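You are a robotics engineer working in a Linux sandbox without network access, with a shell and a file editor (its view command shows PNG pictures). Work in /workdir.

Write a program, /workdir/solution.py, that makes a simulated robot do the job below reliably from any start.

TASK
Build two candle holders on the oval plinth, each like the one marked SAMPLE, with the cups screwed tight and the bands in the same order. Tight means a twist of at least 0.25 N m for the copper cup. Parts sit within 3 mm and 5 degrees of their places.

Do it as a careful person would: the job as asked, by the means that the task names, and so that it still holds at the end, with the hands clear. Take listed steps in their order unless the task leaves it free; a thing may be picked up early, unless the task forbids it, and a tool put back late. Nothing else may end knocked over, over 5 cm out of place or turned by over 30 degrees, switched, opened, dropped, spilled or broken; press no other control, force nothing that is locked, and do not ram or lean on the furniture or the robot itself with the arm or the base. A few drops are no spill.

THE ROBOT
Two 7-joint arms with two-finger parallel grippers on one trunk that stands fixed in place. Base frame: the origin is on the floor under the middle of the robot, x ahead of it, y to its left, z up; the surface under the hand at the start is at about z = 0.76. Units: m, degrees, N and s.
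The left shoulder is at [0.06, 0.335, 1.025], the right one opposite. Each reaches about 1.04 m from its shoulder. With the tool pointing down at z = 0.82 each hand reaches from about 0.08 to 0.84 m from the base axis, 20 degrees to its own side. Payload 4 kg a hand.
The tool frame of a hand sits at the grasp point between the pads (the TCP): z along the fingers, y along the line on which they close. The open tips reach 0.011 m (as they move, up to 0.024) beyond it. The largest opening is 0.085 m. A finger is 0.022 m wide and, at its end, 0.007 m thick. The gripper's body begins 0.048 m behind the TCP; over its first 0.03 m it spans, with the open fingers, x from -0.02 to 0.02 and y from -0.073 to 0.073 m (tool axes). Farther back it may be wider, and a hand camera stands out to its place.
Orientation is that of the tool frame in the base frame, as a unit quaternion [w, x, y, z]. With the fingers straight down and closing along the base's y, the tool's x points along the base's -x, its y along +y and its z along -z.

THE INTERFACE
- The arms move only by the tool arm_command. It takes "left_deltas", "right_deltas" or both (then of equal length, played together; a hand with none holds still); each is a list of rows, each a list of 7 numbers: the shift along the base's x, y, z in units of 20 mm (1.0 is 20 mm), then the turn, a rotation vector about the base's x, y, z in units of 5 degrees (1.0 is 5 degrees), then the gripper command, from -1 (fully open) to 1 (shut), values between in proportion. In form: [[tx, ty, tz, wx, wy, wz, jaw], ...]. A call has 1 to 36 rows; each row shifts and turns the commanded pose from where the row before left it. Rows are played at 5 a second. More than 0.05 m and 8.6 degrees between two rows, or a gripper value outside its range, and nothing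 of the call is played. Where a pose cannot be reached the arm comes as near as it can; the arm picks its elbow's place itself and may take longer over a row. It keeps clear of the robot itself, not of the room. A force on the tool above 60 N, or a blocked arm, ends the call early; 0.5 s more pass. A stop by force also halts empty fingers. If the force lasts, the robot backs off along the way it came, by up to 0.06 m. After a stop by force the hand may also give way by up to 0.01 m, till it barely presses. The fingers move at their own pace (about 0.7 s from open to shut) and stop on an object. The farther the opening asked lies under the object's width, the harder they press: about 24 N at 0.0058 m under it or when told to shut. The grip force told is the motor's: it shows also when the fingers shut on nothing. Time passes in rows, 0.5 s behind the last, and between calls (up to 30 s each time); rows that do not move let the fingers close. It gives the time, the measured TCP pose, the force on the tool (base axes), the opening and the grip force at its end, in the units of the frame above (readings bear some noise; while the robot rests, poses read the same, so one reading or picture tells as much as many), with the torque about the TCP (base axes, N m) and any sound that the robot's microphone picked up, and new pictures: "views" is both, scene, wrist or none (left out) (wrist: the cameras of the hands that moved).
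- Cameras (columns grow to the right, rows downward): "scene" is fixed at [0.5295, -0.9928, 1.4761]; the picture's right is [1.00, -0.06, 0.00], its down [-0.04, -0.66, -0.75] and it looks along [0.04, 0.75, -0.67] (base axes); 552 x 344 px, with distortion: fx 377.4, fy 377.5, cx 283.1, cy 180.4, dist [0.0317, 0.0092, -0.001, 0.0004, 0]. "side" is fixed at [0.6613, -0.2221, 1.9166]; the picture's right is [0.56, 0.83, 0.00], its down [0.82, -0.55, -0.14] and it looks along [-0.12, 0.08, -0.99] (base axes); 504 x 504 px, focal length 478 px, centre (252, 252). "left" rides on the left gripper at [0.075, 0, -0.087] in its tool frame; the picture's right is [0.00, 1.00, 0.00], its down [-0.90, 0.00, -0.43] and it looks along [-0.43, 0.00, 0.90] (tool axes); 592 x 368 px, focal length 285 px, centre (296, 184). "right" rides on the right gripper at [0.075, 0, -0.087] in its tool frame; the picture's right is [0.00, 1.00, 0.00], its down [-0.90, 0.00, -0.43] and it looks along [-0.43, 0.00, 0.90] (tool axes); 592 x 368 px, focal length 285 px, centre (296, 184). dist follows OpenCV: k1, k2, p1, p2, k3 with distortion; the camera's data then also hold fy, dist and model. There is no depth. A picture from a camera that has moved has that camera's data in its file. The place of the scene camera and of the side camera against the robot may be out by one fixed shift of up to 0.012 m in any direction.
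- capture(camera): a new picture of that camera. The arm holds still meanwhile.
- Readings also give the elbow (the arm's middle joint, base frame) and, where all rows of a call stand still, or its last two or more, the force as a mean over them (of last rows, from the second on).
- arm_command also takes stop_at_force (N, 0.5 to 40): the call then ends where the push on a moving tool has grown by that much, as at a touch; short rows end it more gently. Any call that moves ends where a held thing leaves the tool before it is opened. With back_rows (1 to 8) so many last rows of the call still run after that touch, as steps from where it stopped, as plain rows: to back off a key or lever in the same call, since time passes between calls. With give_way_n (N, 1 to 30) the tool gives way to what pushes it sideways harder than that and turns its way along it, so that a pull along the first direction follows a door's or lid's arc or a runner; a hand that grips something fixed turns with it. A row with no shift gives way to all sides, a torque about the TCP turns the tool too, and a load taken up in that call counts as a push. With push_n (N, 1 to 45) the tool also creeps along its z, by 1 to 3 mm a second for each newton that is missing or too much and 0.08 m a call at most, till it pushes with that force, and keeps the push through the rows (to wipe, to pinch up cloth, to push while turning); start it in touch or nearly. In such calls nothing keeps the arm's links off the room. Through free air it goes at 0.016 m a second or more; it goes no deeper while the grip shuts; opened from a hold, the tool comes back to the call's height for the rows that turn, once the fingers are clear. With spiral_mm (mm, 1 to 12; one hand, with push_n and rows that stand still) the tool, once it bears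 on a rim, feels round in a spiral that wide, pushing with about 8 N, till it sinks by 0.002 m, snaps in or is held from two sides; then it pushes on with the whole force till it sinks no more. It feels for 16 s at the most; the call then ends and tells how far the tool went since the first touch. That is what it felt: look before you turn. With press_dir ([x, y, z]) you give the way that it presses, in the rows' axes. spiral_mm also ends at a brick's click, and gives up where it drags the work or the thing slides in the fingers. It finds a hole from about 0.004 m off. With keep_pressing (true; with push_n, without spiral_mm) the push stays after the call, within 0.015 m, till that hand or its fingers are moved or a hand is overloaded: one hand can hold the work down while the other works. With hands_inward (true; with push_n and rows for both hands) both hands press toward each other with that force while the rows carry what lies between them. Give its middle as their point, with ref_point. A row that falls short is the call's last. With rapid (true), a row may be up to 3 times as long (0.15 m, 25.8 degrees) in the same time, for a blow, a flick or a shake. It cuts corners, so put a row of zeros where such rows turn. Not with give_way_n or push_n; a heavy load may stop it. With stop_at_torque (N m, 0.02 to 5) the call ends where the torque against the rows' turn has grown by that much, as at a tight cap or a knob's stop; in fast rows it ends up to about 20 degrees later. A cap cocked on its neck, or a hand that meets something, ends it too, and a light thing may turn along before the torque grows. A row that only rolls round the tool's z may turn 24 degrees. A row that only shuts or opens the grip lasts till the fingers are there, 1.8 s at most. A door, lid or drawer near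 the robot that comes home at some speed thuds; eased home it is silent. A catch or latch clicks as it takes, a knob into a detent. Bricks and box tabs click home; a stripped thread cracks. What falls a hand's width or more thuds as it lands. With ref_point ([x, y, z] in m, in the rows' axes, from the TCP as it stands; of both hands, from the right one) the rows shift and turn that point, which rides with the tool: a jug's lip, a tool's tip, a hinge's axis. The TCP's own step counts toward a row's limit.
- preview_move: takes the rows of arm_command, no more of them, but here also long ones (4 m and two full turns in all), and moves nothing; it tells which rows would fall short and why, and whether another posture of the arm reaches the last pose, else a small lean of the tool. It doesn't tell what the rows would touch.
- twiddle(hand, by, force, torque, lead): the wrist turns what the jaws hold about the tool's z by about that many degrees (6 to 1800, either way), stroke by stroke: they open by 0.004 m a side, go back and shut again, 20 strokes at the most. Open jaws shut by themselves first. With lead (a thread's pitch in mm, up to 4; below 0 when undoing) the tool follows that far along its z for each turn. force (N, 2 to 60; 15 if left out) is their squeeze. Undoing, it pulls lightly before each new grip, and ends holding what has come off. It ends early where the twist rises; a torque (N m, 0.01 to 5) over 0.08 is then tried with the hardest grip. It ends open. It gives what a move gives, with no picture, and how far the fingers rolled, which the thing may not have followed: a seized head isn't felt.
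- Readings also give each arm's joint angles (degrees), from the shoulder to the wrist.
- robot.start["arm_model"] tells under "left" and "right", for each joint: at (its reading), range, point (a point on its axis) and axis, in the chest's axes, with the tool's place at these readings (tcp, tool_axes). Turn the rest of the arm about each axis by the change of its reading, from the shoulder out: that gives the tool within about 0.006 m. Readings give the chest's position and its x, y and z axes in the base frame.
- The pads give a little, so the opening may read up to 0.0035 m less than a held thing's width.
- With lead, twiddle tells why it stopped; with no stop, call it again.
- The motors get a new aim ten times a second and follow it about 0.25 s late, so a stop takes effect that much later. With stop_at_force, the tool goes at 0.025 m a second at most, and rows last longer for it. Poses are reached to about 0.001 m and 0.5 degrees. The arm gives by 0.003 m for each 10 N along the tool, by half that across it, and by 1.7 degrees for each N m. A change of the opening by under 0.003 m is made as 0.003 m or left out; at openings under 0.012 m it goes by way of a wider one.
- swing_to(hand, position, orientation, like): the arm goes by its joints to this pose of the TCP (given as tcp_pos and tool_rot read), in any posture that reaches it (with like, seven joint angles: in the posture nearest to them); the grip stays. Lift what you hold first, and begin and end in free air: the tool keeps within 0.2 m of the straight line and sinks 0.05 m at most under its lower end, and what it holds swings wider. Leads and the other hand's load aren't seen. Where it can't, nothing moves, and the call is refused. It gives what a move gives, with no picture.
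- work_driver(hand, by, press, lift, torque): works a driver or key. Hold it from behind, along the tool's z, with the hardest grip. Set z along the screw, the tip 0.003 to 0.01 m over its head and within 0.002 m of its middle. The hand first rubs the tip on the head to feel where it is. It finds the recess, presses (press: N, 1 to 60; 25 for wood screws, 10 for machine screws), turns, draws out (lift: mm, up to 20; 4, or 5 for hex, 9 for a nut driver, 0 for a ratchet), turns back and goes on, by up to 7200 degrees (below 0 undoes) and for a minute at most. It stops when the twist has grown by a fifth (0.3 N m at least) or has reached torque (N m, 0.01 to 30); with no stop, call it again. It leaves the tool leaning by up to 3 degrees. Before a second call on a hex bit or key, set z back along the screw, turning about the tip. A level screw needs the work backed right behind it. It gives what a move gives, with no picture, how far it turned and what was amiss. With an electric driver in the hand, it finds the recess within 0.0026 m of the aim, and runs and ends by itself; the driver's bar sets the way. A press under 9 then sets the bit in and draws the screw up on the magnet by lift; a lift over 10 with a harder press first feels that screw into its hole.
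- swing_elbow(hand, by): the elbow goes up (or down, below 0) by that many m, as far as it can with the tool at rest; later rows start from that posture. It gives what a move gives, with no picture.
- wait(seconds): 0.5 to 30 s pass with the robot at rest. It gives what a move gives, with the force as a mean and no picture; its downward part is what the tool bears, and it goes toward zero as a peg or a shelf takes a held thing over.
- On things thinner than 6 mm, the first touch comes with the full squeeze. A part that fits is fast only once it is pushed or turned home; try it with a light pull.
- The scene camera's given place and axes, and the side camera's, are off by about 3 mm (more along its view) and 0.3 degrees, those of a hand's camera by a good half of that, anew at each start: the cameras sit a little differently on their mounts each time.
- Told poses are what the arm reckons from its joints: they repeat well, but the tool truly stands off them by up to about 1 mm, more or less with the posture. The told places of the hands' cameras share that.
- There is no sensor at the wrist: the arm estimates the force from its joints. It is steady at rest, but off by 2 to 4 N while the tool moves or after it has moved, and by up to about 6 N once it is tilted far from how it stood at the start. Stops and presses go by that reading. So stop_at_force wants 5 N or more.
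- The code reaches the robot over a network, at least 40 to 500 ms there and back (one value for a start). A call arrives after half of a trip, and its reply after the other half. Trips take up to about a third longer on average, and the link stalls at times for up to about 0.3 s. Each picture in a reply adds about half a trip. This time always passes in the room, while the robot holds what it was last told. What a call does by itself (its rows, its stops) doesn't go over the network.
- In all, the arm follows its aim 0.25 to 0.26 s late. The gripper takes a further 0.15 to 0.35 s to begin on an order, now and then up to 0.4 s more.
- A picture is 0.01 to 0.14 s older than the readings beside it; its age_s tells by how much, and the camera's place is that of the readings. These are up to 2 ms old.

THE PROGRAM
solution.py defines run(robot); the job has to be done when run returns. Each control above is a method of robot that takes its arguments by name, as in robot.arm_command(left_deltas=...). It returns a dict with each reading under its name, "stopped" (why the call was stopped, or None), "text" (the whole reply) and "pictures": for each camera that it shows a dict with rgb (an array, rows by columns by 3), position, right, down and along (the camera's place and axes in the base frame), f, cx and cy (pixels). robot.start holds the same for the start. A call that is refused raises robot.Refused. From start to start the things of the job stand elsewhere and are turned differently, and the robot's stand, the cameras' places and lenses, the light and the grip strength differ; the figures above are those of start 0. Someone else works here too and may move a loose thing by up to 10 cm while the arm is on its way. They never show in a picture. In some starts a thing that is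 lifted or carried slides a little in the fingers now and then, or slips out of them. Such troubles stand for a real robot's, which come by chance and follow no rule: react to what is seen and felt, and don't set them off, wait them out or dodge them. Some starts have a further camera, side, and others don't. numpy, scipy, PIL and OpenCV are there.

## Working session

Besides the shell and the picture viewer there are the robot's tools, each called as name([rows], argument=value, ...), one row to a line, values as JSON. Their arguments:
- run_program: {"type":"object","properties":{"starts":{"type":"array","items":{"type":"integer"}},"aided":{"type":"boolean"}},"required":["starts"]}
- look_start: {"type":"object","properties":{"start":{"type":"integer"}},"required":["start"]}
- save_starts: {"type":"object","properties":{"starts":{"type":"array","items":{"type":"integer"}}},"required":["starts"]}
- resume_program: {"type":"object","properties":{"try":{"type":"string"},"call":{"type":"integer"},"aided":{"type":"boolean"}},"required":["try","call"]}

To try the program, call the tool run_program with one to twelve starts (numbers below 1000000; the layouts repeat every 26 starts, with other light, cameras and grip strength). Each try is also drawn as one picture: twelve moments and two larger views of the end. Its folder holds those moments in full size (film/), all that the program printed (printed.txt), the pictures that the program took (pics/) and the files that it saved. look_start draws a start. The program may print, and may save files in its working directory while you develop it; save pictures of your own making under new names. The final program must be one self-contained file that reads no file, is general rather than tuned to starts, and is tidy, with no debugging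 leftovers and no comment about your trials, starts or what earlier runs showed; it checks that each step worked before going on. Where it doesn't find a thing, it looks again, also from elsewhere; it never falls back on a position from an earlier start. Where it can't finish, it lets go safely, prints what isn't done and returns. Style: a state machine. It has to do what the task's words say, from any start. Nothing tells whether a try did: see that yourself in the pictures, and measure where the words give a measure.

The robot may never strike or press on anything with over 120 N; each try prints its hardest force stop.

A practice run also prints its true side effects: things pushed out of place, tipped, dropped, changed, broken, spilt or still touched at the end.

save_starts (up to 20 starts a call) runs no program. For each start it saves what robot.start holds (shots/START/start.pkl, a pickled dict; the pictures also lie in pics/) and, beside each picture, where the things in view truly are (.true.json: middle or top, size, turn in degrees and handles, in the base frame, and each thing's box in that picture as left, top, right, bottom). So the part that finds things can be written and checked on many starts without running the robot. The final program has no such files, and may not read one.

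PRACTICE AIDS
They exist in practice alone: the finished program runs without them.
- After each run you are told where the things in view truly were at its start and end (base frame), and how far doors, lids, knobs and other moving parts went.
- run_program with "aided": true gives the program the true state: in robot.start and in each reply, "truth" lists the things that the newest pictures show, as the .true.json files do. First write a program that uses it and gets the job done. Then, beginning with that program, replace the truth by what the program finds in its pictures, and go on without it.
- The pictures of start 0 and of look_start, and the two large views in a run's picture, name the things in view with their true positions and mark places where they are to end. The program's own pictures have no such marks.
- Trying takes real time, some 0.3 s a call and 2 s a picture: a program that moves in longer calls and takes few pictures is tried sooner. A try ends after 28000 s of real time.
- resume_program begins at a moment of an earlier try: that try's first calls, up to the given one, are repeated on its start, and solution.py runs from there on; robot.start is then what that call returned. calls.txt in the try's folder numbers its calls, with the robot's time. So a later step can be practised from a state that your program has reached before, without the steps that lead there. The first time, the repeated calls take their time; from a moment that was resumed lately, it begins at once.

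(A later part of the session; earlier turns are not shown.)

View /workdir/view/a.png

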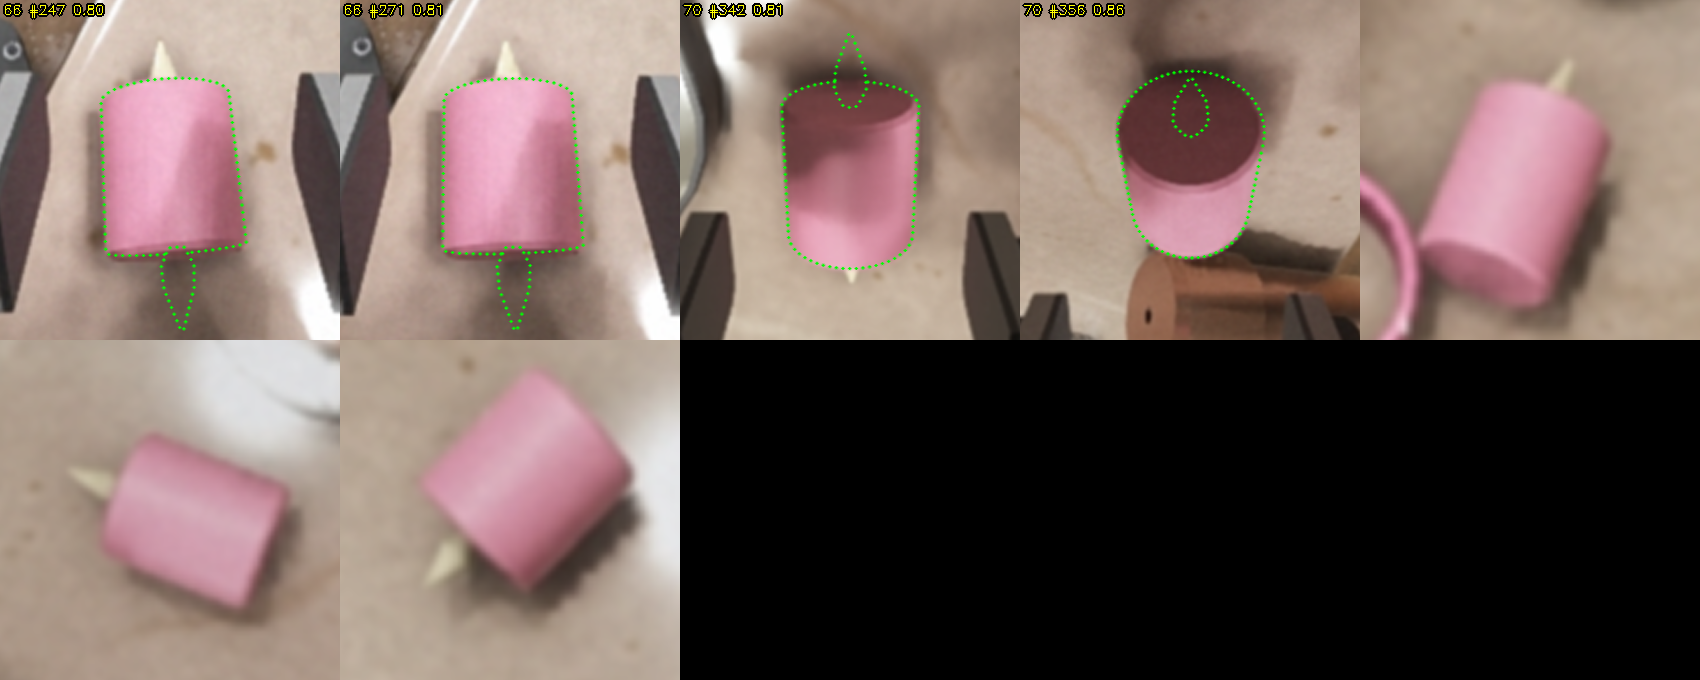

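```bash
cd /workdir && wc -l src/*.py && cat src/a_geometry.py src/b_shapes.py
```

```text
   90 src/a_geometry.py
  125 src/b_shapes.py
  145 src/c_view.py
   31 src/d_calibrate.py
  217 src/e_scan.py
   46 src/e_second_look.py
  200 src/f_hand.py
   53 src/g_room.py
  196 src/h_plan.py
  531 src/i_job.py
 1634 total
import copy

import cv2
import numpy as np
from scipy import ndimage
from scipy.spatial.transform import Rotation

X, Y, Z = np.eye(3)
TABLE = 0.76


# ---------------------------------------------------------------- geometry

def turn(axis, degrees):
    return Rotation.from_rotvec(np.asarray(axis, float) * degrees, degrees=True).as_matrix()


def unit(v):
    return v / np.maximum(np.linalg.norm(v, axis=-1, keepdims=True), 1e-12)


def heading(v):
    return float(np.degrees(np.arctan2(v[1], v[0])))


def level(degrees):
    """The level unit vector with this heading."""
    return np.array([np.cos(np.radians(degrees)), np.sin(np.radians(degrees)), 0])


def apart(a, b):
    """Distance between two points, seen from above."""
    return float(np.hypot(a[0] - b[0], a[1] - b[1]))


def angle(a, b):
    return float(np.degrees(np.arccos(np.clip(unit(a) @ unit(b), -1, 1))))


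def swing(a, b):
    """The smallest rotation that takes direction a to direction b."""
    axis = np.cross(a, b)
    return turn(unit(axis) if np.linalg.norm(axis) > 1e-9 else X, angle(a, b))


def lattice(reach, n, dimensions):
    """Points on a grid of n a side in the first axes, around zero."""
    axes = [np.linspace(-reach, reach, n)] * dimensions + [[0.0]] * (3 - dimensions)
    return np.stack(np.meshgrid(*axes), -1).reshape(-1, 3)


def circle(z, radius, n=24):
    """Points round the z axis; mm in, m out."""
    a = (np.arange(n) + 0.5) * 2 * np.pi / n
    return np.column_stack([radius * np.cos(a), radius * np.sin(a), np.full(n, z)]) / 1000


def ramp(value, zero, one):
    return np.clip((value - zero) / (one - zero), 0, 1)


class Pose:
    """A rigid frame: origin p and axes R."""

    def __init__(self, p=(0, 0, 0), R=np.eye(3)):
        self.p, self.R = np.array(p, float), np.array(R, float)

    def __mul__(self, other):
        return Pose(self.p + self.R @ other.p, self.R @ other.R)

    def inverse(self):
        return Pose(-self.R.T @ self.p, self.R.T)

    def apply(self, points):
        return np.asarray(points) @ self.R.T + self.p

    def shifted(self, by):
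        return Pose(self.p + by, self.R)

    def turned(self, R, pivot):
        return Pose(pivot + R @ (self.p - pivot), R @ self.R)

    def distance(self, other):
        """The distance and the angle between the two poses."""
        spin = Rotation.from_matrix(self.R.T @ other.R).magnitude()
        return float(np.linalg.norm(self.p - other.p)), float(np.degrees(spin))

    @property
    def axis(self):
        return self.R[:, 2]


# ---------------------------------------------------------------- shapes of the parts (mm)

class Piece:
    """A convex turned body: a profile of (z, radius), a bore (radius, from z), a stretch and a place along x."""

    def __init__(self, profile, bore=(0, 0), stretch=0.0, x=0.0):
        self.z, self.r = np.array(profile, float).T / 1000
        self.bore, self.stretch, self.x = np.array(bore) / 1000, stretch / 1000, x / 1000
        self.cloud = np.vstack([self.ring(z, r) for z, r in profile])

    def ring(self, z, radius):
        points = circle(z, radius, 48)
        return points + (self.x + self.stretch * np.sign(points[:, :1])) * X

    def contains(self, points, skin):
        z = points[..., 2]
        rho = np.hypot(np.maximum(np.abs(points[..., 0] - self.x) - self.stretch, 0), points[..., 1])
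        solid = (z > self.z[0] + skin) & (z < self.z[-1] - skin) & (rho < np.interp(z, self.z, self.r) - skin)
        return solid & ~((rho < self.bore[0] + skin) & (z > self.bore[1] - skin)) if self.bore[0] else solid


class Shape:
    """A part as pieces and sharp rims (z, radius) of its first piece; the origin is the middle of its underside.

    Extras take up room but have no edges that a picture can be trusted to show.
    """

    RAY = np.concatenate([np.arange(1, 21) * 0.002, 0.04 + np.arange(1, 31) * 0.005])

    def __init__(self, pieces, rims, extras=()):
        self.pieces, self.solids = pieces, [*pieces, *extras]
        self.rims = [pieces[0].ring(z, r) for z, r in rims]
        self.cloud = np.vstack([piece.cloud for piece in self.solids])
        self.height = max(piece.z[-1] for piece in pieces)
        self.radius = self.cloud[:, 1].max()

    def outline(self, view, pose):
        """Visible points on the silhouette and the rims, and their normals in the picture."""
        loops = [pose.apply(rim) for rim in self.rims]
        for piece in self.pieces:
            cloud = pose.apply(piece.cloud)
            loops.append(cloud[cv2.convexHull(view.project(cloud).astype(np.float32), returnPoints=False)[:, 0]])
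        points, normals = [], []
        for loop in loops:
            loop = np.vstack([loop, loop[:1]])
            steps = np.diff(view.project(loop), axis=0)
            run = np.concatenate([[0], np.cumsum(np.linalg.norm(steps, axis=1))])
            at = np.linspace(0, run[-1], int(np.clip(run[-1] / 3, 12, 160)), endpoint=False)
            points.append(np.column_stack([np.interp(at, run, loop[:, k]) for k in range(3)]))
            way = steps[np.clip(np.searchsorted(run, at, "right") - 1, 0, len(steps) - 1)]
            normals.append(unit(way[:, ::-1] * [1, -1]))
        points, normals = np.vstack(points), np.vstack(normals)
        seen = view.shows(points) & ~self.hides(pose, points, view.pose.p, 0.0003)
        return points[seen], normals[seen]

    def hides(self, pose, points, eye, skin):
        """Which of the points the shape, at this pose and less a skin, hides from the eye."""
        rays = pose.inverse().apply(points[:, None] + unit(eye - points)[:, None] * self.RAY[:, None])
        return np.any([piece.contains(rays, skin).any(axis=1) for piece in self.pieces], axis=0)


def rod(x):
    return Piece([(16, 3), (67, 3)], x=x)


def banded_cup(bands):
    top = 35.5 + 18 * bands
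    return Shape([Piece([(top, 24.7), (108, 24.7), (113, 23)]), Piece([(0, 25.6), (2.7, 28.5), (top, 28.5)])],
                 [(113, 23), (113, 19.3), (top, 28.5)])


SHAPES = {
    "band": Shape([Piece([(0, 28.4), (1.3, 29.1), (16.3, 29.1), (17.8, 28.4)], bore=(25.5, 0))],
                  [(17.8, 28.4), (17.8, 25.5), (0, 25.5)]),
    "foot": Shape([Piece([(0, 28.4), (4, 28.3), (8, 27.4), (12, 26), (16, 21), (18.5, 14), (20, 6)])],
                  [(20, 4.5), (0, 28.4), (0, 4.5)]),
    "bead": Shape([Piece([(0, 7.4), (22, 7.4)])], [(22, 7.4), (22, 4.6)], [Piece([(0, 10), (11, 18), (22, 10)])]),
    "candle": Shape([Piece([(0, 17.2), (37.8, 17.2)])], [(37.8, 17.2), (0, 17.2)], [Piece([(38, 4), (56, 2)])]),
    "cup": banded_cup(0),
    "plinth": Shape([Piece([(0, 42.8), (14.5, 42.8)], stretch=56), rod(-55), rod(55)], [(14.5, 42.8)]),
    "sample": Shape([Piece([(2.7, 28.5), (108, 28.5)]), Piece([(113, 17.2), (135, 17.2)])], [(36, 28.5), (135, 17.2)],
                    [Piece([(-100, 50), (-42, 50)]), Piece([(0, 30), (113, 30)]), Piece([(135, 4), (153, 4)])]),
}
WICK = Shape([Piece([(38, 2), (43, 3.6), (56, 0.3)])], [])


class Thing:
    """A part in the room; merit tells how well the pictures bear it out."""

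    def __init__(self, kind, pose, colour=None, merit=0.0):
        self.kind, self.pose, self.colour, self.merit = kind, pose, colour, merit
        self.shape = SHAPES[kind]

    @property
    def middle(self):
        return self.pose.apply(Z * self.shape.height / 2)

    @property
    def cloud(self):
        return self.pose.apply(self.shape.cloud)

    @property
    def tilt(self):
        return angle(self.pose.axis, Z)

    @property
    def upright(self):
        return self.tilt < 8

    @property
    def name(self):
        return f"{self.colour} band" if self.colour else self.kind

    def prisms(self):
        """The room that it takes up, as rows of: both ends of a level line, a radius round it and a top."""
        rows = []
        for piece in self.shape.solids:
            radius = piece.r.max()
            inset = min(radius, np.ptp(piece.z)) / 2 * np.sin(np.radians(self.tilt))
            a = self.pose.apply([piece.x - piece.stretch, 0, piece.z[0] + inset])
            b = self.pose.apply([piece.x + piece.stretch, 0, piece.z[-1] - inset])
            rows.append([*a[:2], *b[:2], radius, self.pose.apply(piece.cloud)[:, 2].max()])
        return rows
```

```bash
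cd /workdir && cat src/c_view.py src/d_calibrate.py
```

```text
# ---------------------------------------------------------------- pictures and edge fitting

EDGE = 0.025


class View:
    """One picture with the pose of its camera (x right, y down, z along).

    Colours are told against white, the table's colour in this camera.
    """

    def __init__(self, picture, pose, white=(1, 1, 1)):
        self.pose, self.f = pose, picture["f"]
        self.centre = np.array([picture["cx"], picture["cy"]]) - 0.5
        self.rgb = cv2.GaussianBlur(picture["rgb"].astype(np.float32), (0, 0), 0.7)
        self.tone = np.log(self.rgb + 60)
        self.slopes = [cv2.Sobel(self.tone, cv2.CV_32F, *d, scale=1 / 8) for d in ((1, 0), (0, 1))]
        tint = np.log((self.rgb + 10) / (np.float32(white) + 10))
        red, yellow = tint[..., 0] - tint[..., 1], tint[..., 1] - tint[..., 2]
        light = tint.mean(axis=2)
        self.maps = {
            "light": light,
            "pink": ramp(red - yellow, 0.15, 0.28) * ramp(-yellow, 0.05, 0.13),
            "copper": ramp(red, 0.07, 0.14) * ramp(yellow, -0.04, 0.02),
            "brass": ramp(yellow - red, 0.05, 0.13) * ramp(yellow, 0.03, 0.1),
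            "strange": ramp(np.hypot(red, yellow), 0.07, 0.12) * ramp(light, 0.15, 0.05),
            "dark": ramp(light, -0.15, -0.25),
        }
        self.clear = np.zeros(self.rgb.shape[:2], np.uint8)
        self.clear[3:-3, 3:-3] = 1
        self.blockers = []

    def without(self, clouds):
        """The same view with the convex bodies round these point clouds masked out."""
        view = copy.copy(self)
        view.clear = self.clear.copy()
        for cloud in clouds:
            corners = cv2.convexHull(np.round(self.project(cloud)).astype(np.int32))
            cv2.fillConvexPoly(view.clear, corners, 0)
            cv2.polylines(view.clear, [corners], True, 0, 5)
        return view

    def behind(self, things):
        """The same view, blind to what these things hide."""
        view = copy.copy(self)
        view.blockers = things
        return view

    def softened(self):
        """The same view with wider edges, for a coarse search."""
        view = copy.copy(self)
        view.slopes = [2 * cv2.GaussianBlur(slope, (0, 0), 2) for slope in self.slopes]
        return view

    def project(self, points):
        q = (points - self.pose.p) @ self.pose.R
        return np.clip(q[..., :2] / np.maximum(q[..., 2:], 0.01) * self.f + self.centre, -9999, 9999)

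    @staticmethod
    def sample(image, uv):
        if uv.size == 0:
            return np.zeros(uv.shape[:-1] + image.shape[2:], image.dtype)
        grid = uv.reshape(-1, uv.shape[-2], 2).astype(np.float32)
        return cv2.remap(image, grid, None, cv2.INTER_LINEAR).reshape(uv.shape[:-1] + image.shape[2:])

    def shows(self, points):
        seen = self.sample(self.clear, self.project(points)) > 0
        for thing in self.blockers:
            seen[seen] = ~thing.shape.hides(thing.pose, points[seen], self.pose.p, -0.001)
        return seen

    def colour(self, name, points):
        return self.sample(self.maps[name], self.project(points))

    def edges(self, uv, normals):
        """Strength of the edges at these pixels, as far as they run square to the normals."""
        du, dv = (self.sample(slope, uv) for slope in self.slopes)
        nu, nv = normals[..., :1], normals[..., 1:]
        across, along = (np.linalg.norm(s, axis=-1) for s in (du * nu + dv * nv, dv * nu - du * nv))
        return np.maximum(across - 0.7 * along, 0)

    def nearest_edges(self, points, normals, reach):
        """Offset to the likeliest edge within reach (pixels) of each point, and how far to trust it."""
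        offsets = np.arange(-reach - 0.5, reach + 0.75, 0.5)
        strength = self.edges(self.project(points)[:, None] + normals[:, None] * offsets[:, None], normals[:, None])
        before, here, after = strength[:, :-2], strength[:, 1:-1], strength[:, 2:]
        trust = here / (here + EDGE) * ((here >= before) & (here > after))
        best = np.argmax(trust * np.exp(-0.5 * (offsets[1:-1] / (0.7 * reach)) ** 2), axis=1)
        a, b, c, trust = (m[np.arange(len(points)), best] for m in (before, here, after, trust))
        return offsets[1:-1][best] + np.clip(0.25 * (a - c) / np.minimum(a - 2 * b + c, -1e-9), -0.5, 0.5), trust

    def jacobian(self, points, normals, pivot):
        """Pixels along the normals for each metre of shift and radian of turn about the pivot."""
        q = (points - self.pose.p) @ self.pose.R
        pull = np.column_stack([normals, -(normals * q[:, :2]).sum(axis=1) / q[:, 2]]) * self.f / q[:, 2:]
        pull = pull @ self.pose.R.T
        return np.hstack([pull, np.cross(points - pivot, pull)])


def search(shape, views, poses, shifts):
    """Of these poses, each with each shift, the one whose outline lies best on edges."""
    scores = np.zeros((len(poses), len(shifts)))
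    for score, pose in zip(scores, poses):
        count = 20
        for view in views:
            points, normals = shape.outline(view, pose)
            strength = view.edges(view.project(points + shifts[:, None]), normals)
            score += (strength / (strength + 2 * EDGE)).sum(axis=1)
            count += len(points)
        score /= count
    which, shift = np.unravel_index(np.argmax(scores), scores.shape)
    return poses[which].shifted(shifts[shift])


def fit(shape, views, pose, slack, axes=np.eye(3), reaches=(3, 2, 2, 2)):
    """Move the pose till the shape's outline lies on edges.

    slack is how far it may plausibly go along the axes (mm) and about them (degrees).
    Returns the pose and the share of the outline that edges bear out.
    """
    freedom = np.kron(np.diag([0.001, np.pi / 180]), axes) * slack
    moved, support = np.zeros(6), 0.0
    for reach in reaches:
        pivot = pose.apply(Z * shape.height / 2)
        rows, gaps, trusts = [], [], []
        for view in views:
            points, normals = shape.outline(view, pose)
            gap, trust = view.nearest_edges(points, normals, reach)
            rows.append(view.jacobian(points, normals, pivot) @ freedom)
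            gaps.append(gap)
            trusts.append(trust)
        rows, gaps, trusts = np.vstack(rows), np.concatenate(gaps), np.concatenate(trusts)
        if len(gaps) < 12:
            return pose, 0.0
        step = np.zeros(6)
        for scale in (reach, 0.5 * reach, 0.3 * reach, 0.3 * reach):
            weights = trusts ** 2 / (1 + ((gaps - rows @ step) / scale) ** 2) ** 2
            step = np.linalg.solve(rows.T @ (rows * weights[:, None]) + np.eye(6), rows.T @ (weights * gaps) - moved)
        moved += step
        support = float(np.mean(np.minimum(2 * trusts, 1) ** 2 * np.exp(-0.5 * (gaps - rows @ step) ** 2)))
        shift, spin = np.split(freedom @ step, 2)
        pose = pose.turned(Rotation.from_rotvec(spin).as_matrix(), pivot).shifted(shift)
    return pose, support


# ---------------------------------------------------------------- the hand camera's true place

MOUNT = Pose([0.075, 0, -0.087], turn(Y, -25.5) @ turn(Z, 90))

# Edges of an open finger's pad in the tool frame (mm): from, to, the way to the brighter side.
PAD_EDGES = [((11, 43.9, -24), (11, 43.9, 4), Y), ((11, 49.05, -24), (11, 49.05, -6), -Y),
             ((-10.8, 42.5, -22), (-10.8, 42.5, 4), -X), ((-6, 42.5, 11), (6, 42.5, 11), Z),
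             ((11, 43, 7.45), (11, 47, 7.45), Z)]


def find_mount(pictures):
    """The camera's pose in the tool frame, from where these pictures show the open fingers."""
    view = View(pictures[0], MOUNT)
    greys = [cv2.GaussianBlur(picture["rgb"].mean(axis=2, dtype=np.float32), (0, 0), 0.8) for picture in pictures]
    points, normals = [], []
    for first, last, bright in PAD_EDGES:
        for mirror in ([1, 1, 1], [1, -1, 1]):
            line = np.linspace(first, last, 12) * mirror / 1000
            uv = view.project(line)
            normal = unit(uv[-1] - uv[0])[::-1] * [1, -1]
            points += list(line)
            normals += [normal * np.sign((view.project(line[0] + bright * mirror / 1000) - uv[0]) @ normal)] * 12
    shift = np.zeros(3)
    for reach, n, width in ((0.008, 21, 2), (0.001, 11, 1), (0.0002, 7, 1)):
        shifts = shift + lattice(reach, n, 3)
        uv, step = view.project(np.array(points) + shifts[:, None]), width * np.array(normals)
        rises = np.hstack([view.sample(grey, uv + step) - view.sample(grey, uv - step) for grey in greys])
        shift = shifts[np.argmax((np.sign(rises) * np.sqrt(np.abs(rises))).sum(axis=1))]
    return MOUNT.shifted(-shift)
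```

```bash
cd /workdir && cat src/e_scan.py src/e_second_look.py
```

```text
# ---------------------------------------------------------------- finding the parts

class Chart:
    """A grid of square cells, on which pictures are laid out as seen at a given height above the table."""

    def __init__(self, low, high, cell):
        self.cell = cell
        self.xy = np.stack(np.meshgrid(*[np.arange(a, b, cell) for a, b in zip(low, high)], indexing="ij"), -1)

    def pixels(self, view, height):
        return view.project(np.dstack([self.xy, np.full(self.xy.shape[:2], TABLE + height)]))

    def colour(self, views, name, height):
        """The mean of a colour over the views, and the number of views that see each cell."""
        total = seen = 0.0
        for view in views:
            uv = self.pixels(view, height)
            clear = view.sample(view.clear, uv).astype(np.float32)
            total, seen = total + clear * view.sample(view.maps[name], uv), seen + clear
        return total / np.maximum(seen, 1), seen

    def rings(self, views, height, radii):
        """How well edges lie on circles of these radii about each cell."""
        n = int(max(radii) / self.cell) + 3
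        x, y = np.mgrid[-n:n + 1, -n:n + 1] * self.cell
        ring = sum(np.exp(-0.5 * ((np.hypot(x, y) - r) / (0.7 * self.cell)) ** 2) for r in radii)
        ring, bearing = ring / ring.sum(), 2 * np.arctan2(y, x)
        along, across, seen = np.zeros((3, *self.xy.shape[:2]), np.float32)
        for view in views:
            uv = self.pixels(view, height)
            blur = 0.4 * self.cell * view.f / max(view.pose.p[2] - TABLE - height, 0.05)
            tone = view.sample(cv2.GaussianBlur(view.tone, (0, 0), blur), uv)
            clear = cv2.erode(view.sample(view.clear, uv), np.ones((3, 3), np.uint8))
            dx, dy = (cv2.Sobel(tone, cv2.CV_32F, *d, scale=1 / 8) for d in ((0, 1), (1, 0)))
            xx, yy, xy = (dx * dx).sum(axis=2), (dy * dy).sum(axis=2), (dx * dy).sum(axis=2)
            size = np.sqrt(xx + yy)
            weight = clear / ((size + 1e-4) * (size + 2 * EDGE))
            along, across, seen = along + weight * (xx - yy), across + weight * 2 * xy, seen + clear
        score = cv2.filter2D(along, -1, ring * np.cos(bearing)) + cv2.filter2D(across, -1, ring * np.sin(bearing))
        return score / (cv2.filter2D(seen, -1, ring) + 0.3)

    def peaks(self, score, least, spacing, most):
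        """The cells of the highest local maxima, best first."""
        cells = np.argwhere((score > least) & (score == ndimage.maximum_filter(score, int(spacing / self.cell))))
        return [tuple(cell) for cell in cells[np.argsort(-score[tuple(cells.T)])][:most]]

    def spot(self, cell):
        return np.array([*self.xy[cell], TABLE])


def hue(views, name, points):
    """A colour's values at those of the points that each view shows."""
    values = np.concatenate([view.colour(name, points)[view.shows(points)] for view in views])
    return values if len(values) else np.zeros(1)


def lying(kind, middle, toward):
    """The pose of a part on its side, with its top toward this heading."""
    droop = 3.0 if kind == "cup" else 0
    pose = Pose(middle, turn(Z, toward) @ turn(Y, 90 + droop))
    rest = 0.027 if kind == "cup" else SHAPES[kind].radius
    return pose.shifted(Z * (TABLE + rest - middle[2]) - pose.axis * SHAPES[kind].height / 2)


def band_colour(views, pose):
    """The colour of a band's top face, or None where that is no band's."""
    rim = pose.apply(circle(18, 26.7))
    if hue(views, "pink", rim).mean() > 0.5:
        return "pink"
    if hue(views, "copper", rim).mean() > 0.3:
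        return None
    contrast = np.median(hue(views, "light", rim)) - np.median(hue(views, "light", pose.apply(circle(0, 40))))
    return "black" if contrast < -0.2 else "silver" if contrast > -0.05 else None


# For each kind of part: its colour, points in it that show this colour, and the least share that must.
LOOKS = {
    "foot": ("copper", np.vstack([circle(9, 24), circle(14, 18)]), 0.3),
    "bead": ("brass", np.vstack([circle(22, 6), circle(12, 5)]), 0.06),
    "candle": ("pink", np.vstack([circle(38, 12), circle(20, 8)]), 0.6),
    "cup": ("copper", np.vstack([circle(z, 18, 12) for z in (12, 35, 58, 80, 102)]), 0.4),
}


def halo(views, thing):
    """How much of the thing's close surroundings in the pictures doesn't look like the table."""
    values = []
    for view in views:
        corners = cv2.convexHull(view.project(thing.cloud).astype(np.float32))[:, 0]
        uv = corners + 6 * unit(corners - corners.mean(axis=0))
        values += list(view.sample(view.maps["strange"], uv)[view.sample(view.clear, uv) > 0])
    return float(np.mean(values)) if values else 1.0


def coloured(thing, views):
    """Whether the thing has the colours of its kind; a band is told its colour."""
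    if thing.kind == "band":
        thing.colour = band_colour(views, thing.pose)
        return thing.colour is not None
    if thing.kind == "bead" and thing.merit < 0.65:
        face, hole = (hue(views, "light", thing.pose.apply(circle(22, radius))).mean() for radius in (6, 2))
        if face - hole < 0.1:
            return False
    if thing.kind in LOOKS:
        name, points, least = LOOKS[thing.kind]
        return hue(views, name, thing.pose.apply(points)).mean() > least
    return True


def verify(kind, views, poses, reach, alone=True):
    """The thing of this kind near one of these poses and as high, where the views bear it out; else None.

    A thing that is taken to stand alone has to have bare table round it.
    """
    shape = SHAPES[kind]
    shares = [view.shows(poses[0].apply(shape.cloud)).mean() for view in views]
    if max(shares) < 0.6:
        return None
    views = [view for view, share in zip(views, shares) if share > 0.3]
    pose = search(shape, views, poses, lattice(reach, 2 * int(reach / 0.001) + 1, 2))
    pose, support = fit(shape, views, pose, (3, 3, 0.5, 0, 0, 4))
    thing = Thing(kind, pose)
    thing.merit = support - (0.6 * max(halo(views, thing) - 0.25, 0) if alone else 0.08)
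    return thing if thing.merit > 0.42 and coloured(thing, views) else None


def guess_upright(chart, views):
    rims = (("band", 0.018, (0.0284, 0.0255), 16), ("foot", 0.003, (0.0285,), 20), ("bead", 0.022, (0.0075, 0.0045), 12),
            ("candle", 0.038, (0.017,), 8), ("cup", 0.113, (0.024, 0.0193), 4))
    for kind, height, radii, most in rims:
        score = chart.rings(views, height, radii)
        if kind in LOOKS:
            tint, _ = chart.colour(views, LOOKS[kind][0], height)
            score = score * (cv2.blur(tint, (int(1.4 * radii[0] / chart.cell),) * 2) > LOOKS[kind][2] / 3)
        for cell in chart.peaks(score, 0.12, 0.03, most):
            yield kind, [Pose(chart.spot(cell))], 0.005


def guess_lying_cups(chart, views):
    tint, _ = chart.colour(views, "copper", 0.027)
    length, width = SHAPES["cup"].height, 0.05
    n = int((length / 2 + 0.02) / chart.cell)
    x, y = np.mgrid[-n:n + 1, -n:n + 1] * chart.cell
    headings, scores = np.arange(0, 180, 10), []
    for toward in headings:
        c, s, _ = level(toward)
        beyond = np.maximum(np.abs(x * c + y * s) - length / 2, np.abs(y * c - x * s) - width / 2)
        inside, around = beyond < 0, (beyond > 0.004) & (beyond < 0.012)
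        scores.append(cv2.filter2D(tint, -1, inside / inside.sum() - around / around.sum()))
    for cell in chart.peaks(np.max(scores, axis=0), 0.3, length / 2, 5):
        toward = headings[np.argmax([score[cell] for score in scores])]
        ways = [toward + stray + flip for stray in (-8, -4, 0, 4, 8) for flip in (0, 180)]
        yield "cup", [lying("cup", chart.spot(cell), way) for way in ways], 0.007


def find_parts(views, low, high):
    """The loose parts that the views show on the table between these corners."""
    fine, coarse = Chart(low, high, 0.0015), Chart(low, high, 0.003)
    guesses = [*guess_upright(fine, views), *guess_lying_cups(coarse, views)]
    found = [verify(kind, views, poses, reach) for kind, poses, reach in guesses]
    things = []
    for thing in sorted(filter(None, found), key=lambda thing: -thing.merit):
        if all(apart(thing.middle, other.middle) > 0.8 * (thing.shape.radius + other.shape.radius) for other in things):
            things.append(thing)
    return things


def find_plinth(views, low, high):
    """The plinth, by the half circles at its ends; None where the views show none."""
    chart = Chart(low, high, 0.002)
    ends = [chart.spot(cell) for cell in chart.peaks(chart.rings(views, 0.015, (0.043,)), 0.08, 0.02, 20)]
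    found = [verify("plinth", views, [Pose((a + b) / 2, turn(Z, heading(b - a)))], 0.003)
             for i, a in enumerate(ends) for b in ends[:i] if abs(apart(a, b) - 0.112) < 0.008]
    return max(filter(None, found), key=lambda thing: thing.merit, default=None)


def find_clutter(views, known, low, high):
    """Prisms round whatever else looks unlike the table."""
    chart = Chart(low, high, 0.004)
    views = [view.without([thing.cloud for thing in known]) for view in views]
    strange = np.maximum(*(chart.colour(views, name, 0.005)[0] for name in ("strange", "dark"))) > 0.7
    strange = ndimage.binary_opening(strange, np.ones((5, 5)))
    return [[*xy, *xy, 0.008, TABLE + 0.03] for xy in chart.xy[::3, ::3][strange[::3, ::3]]]


def find_sample(views, low, high):
    """The finished holder, by a candle high over a copper collar; its origin is the cup's underside."""
    chart, shape, guesses = Chart(low, high, 0.004), SHAPES["sample"], []
    for height in np.arange(0.045, 0.125, 0.005):
        candle, seen = chart.colour(views, "pink", height + 0.122)
        collar, _ = chart.colour(views, "copper", height + 0.012)
        score = cv2.blur(candle * (seen > 1), (7, 7)) * cv2.blur(collar, (7, 7))
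        guesses += [(score[cell], Pose(chart.spot(cell) + height * Z)) for cell in chart.peaks(score, 0.2, 0.05, 2)]
    found = []
    for _, pose in sorted(guesses, key=lambda guess: -guess[0])[:8]:
        pose = search(shape, views, [pose], lattice(0.008, 9, 3))
        pose, support = fit(shape, views, pose, (3, 3, 3, 0, 0, 0))
        if all(read_bands(views, pose)):
            found.append(Thing("sample", pose, merit=support))
    return max(found, key=lambda thing: thing.merit, default=None)


def read_bands(views, pose):
    """The colours of the bands on the cup at this pose, lowest first; None where there is none to be seen."""
    colours = []
    for middle in (45, 63, 81, 99):
        points = pose.apply(np.vstack([circle(middle + up, 28.5, 48) for up in (-4, 0, 4)]))
        values = []
        for view in views:
            facing = unit((points - pose.p) * [1, 1, 0]) @ unit((view.pose.p - pose.p) * [1, 1, 0]) > 0.65
            seen = points[facing & view.shows(points)]
            values += zip(*(view.colour(name, seen) for name in ("pink", "copper", "light")))
        pink, copper, light = np.median(values, axis=0) if len(values) > 9 else (0, 1, 0)
        colours.append("pink" if pink > 0.5 else None if copper > 0.5 else "black" if light < -0.85 else "silver")
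    return colours


# ---------------------------------------------------------------- finding a part that has fallen

def find_leads(kind, views, known, low, high):
    """Places, each with a score, where a patch has the colour of this kind and is no known thing."""
    chart, (colour, _, _) = Chart(low, high, 0.003), LOOKS[kind]
    views = [view.without([thing.cloud for thing in known]) for view in views]
    tint = np.maximum(*(chart.colour(views, colour, height)[0] for height in (0.02, 0.035)))
    size = (0.005 if kind == "bead" else 0.5 * SHAPES[kind].radius) / chart.cell
    score = cv2.GaussianBlur(tint, (0, 0), size) - cv2.GaussianBlur(tint, (0, 0), 4 * size)
    return [(chart.spot(cell), score[cell]) for cell in chart.peaks(score, 0.1, 0.08, 30)]


def patch_middle(colour, views, spot, reach):
    """The middle of the room over the spot that has this colour in all the views."""
    cells = (lattice(1, 31, 3) * [reach, reach, 0.045] + spot + 0.045 * Z).reshape(-1, 31, 3)
    seen = np.array([view.sample(view.clear, view.project(cells)) for view in views])
    tint = (seen * [view.colour(colour, cells) for view in views]).sum(axis=0) / (seen.sum(axis=0) + 0.5)
    return np.average(cells.reshape(-1, 3), axis=0, weights=tint.ravel() ** 6 + 1e-12)


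def wick_first(candle, views):
    """The candle, turned end for end where the views show its wick at the other end."""
    views = [view.behind([candle]) for view in views]
    ways = [candle.pose, candle.pose.turned(turn(candle.pose.R[:, 1], 180), candle.middle)]
    candle.pose = max(ways, key=lambda pose: fit(WICK, views, pose, (0.5, 0.5, 0.5, 0, 0, 0))[1])
    return candle


def find_fallen(kind, views, known, spot):
    """The part of this kind near the spot, however it lies and whatever it rests on; None where there is none."""
    shape, bare = SHAPES[kind], [view.without([thing.cloud for thing in known]) for view in views]
    middle = patch_middle(LOOKS[kind][0], bare, spot, 0.03 + shape.height / 2)
    heart = Z * shape.height / (1 if kind == "bead" else 2)
    soft, found = [view.softened() for view in views], []
    for tilt in range(0, 61 if kind == "bead" else 181, 30):
        for toward in np.linspace(0, 360, int(14 * np.sin(np.radians(tilt))) + 1, endpoint=False):
            R = turn(Z, toward) @ turn(Y, tilt)
            pose = search(shape, soft, [Pose(middle - R @ heart, R)], lattice(0.009, 7, 3))
            pose, support = fit(shape, views, pose, (5, 5, 5, 12, 12, 0), R, (7, 5, 4, 3, 2, 2))
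            thing = Thing(kind, Pose(pose.p, turn(Z, heading(pose.axis)) @ turn(Y, angle(pose.axis, Z))), merit=support)
            if support > 0.45 and thing.cloud[:, 2].min() > TABLE - 0.02 * (kind == "candle") - 0.004 and coloured(thing, views):
                found.append(thing)
    best = max(found, key=lambda thing: thing.merit, default=None)
    return wick_first(best, views) if best and kind == "candle" else best
```

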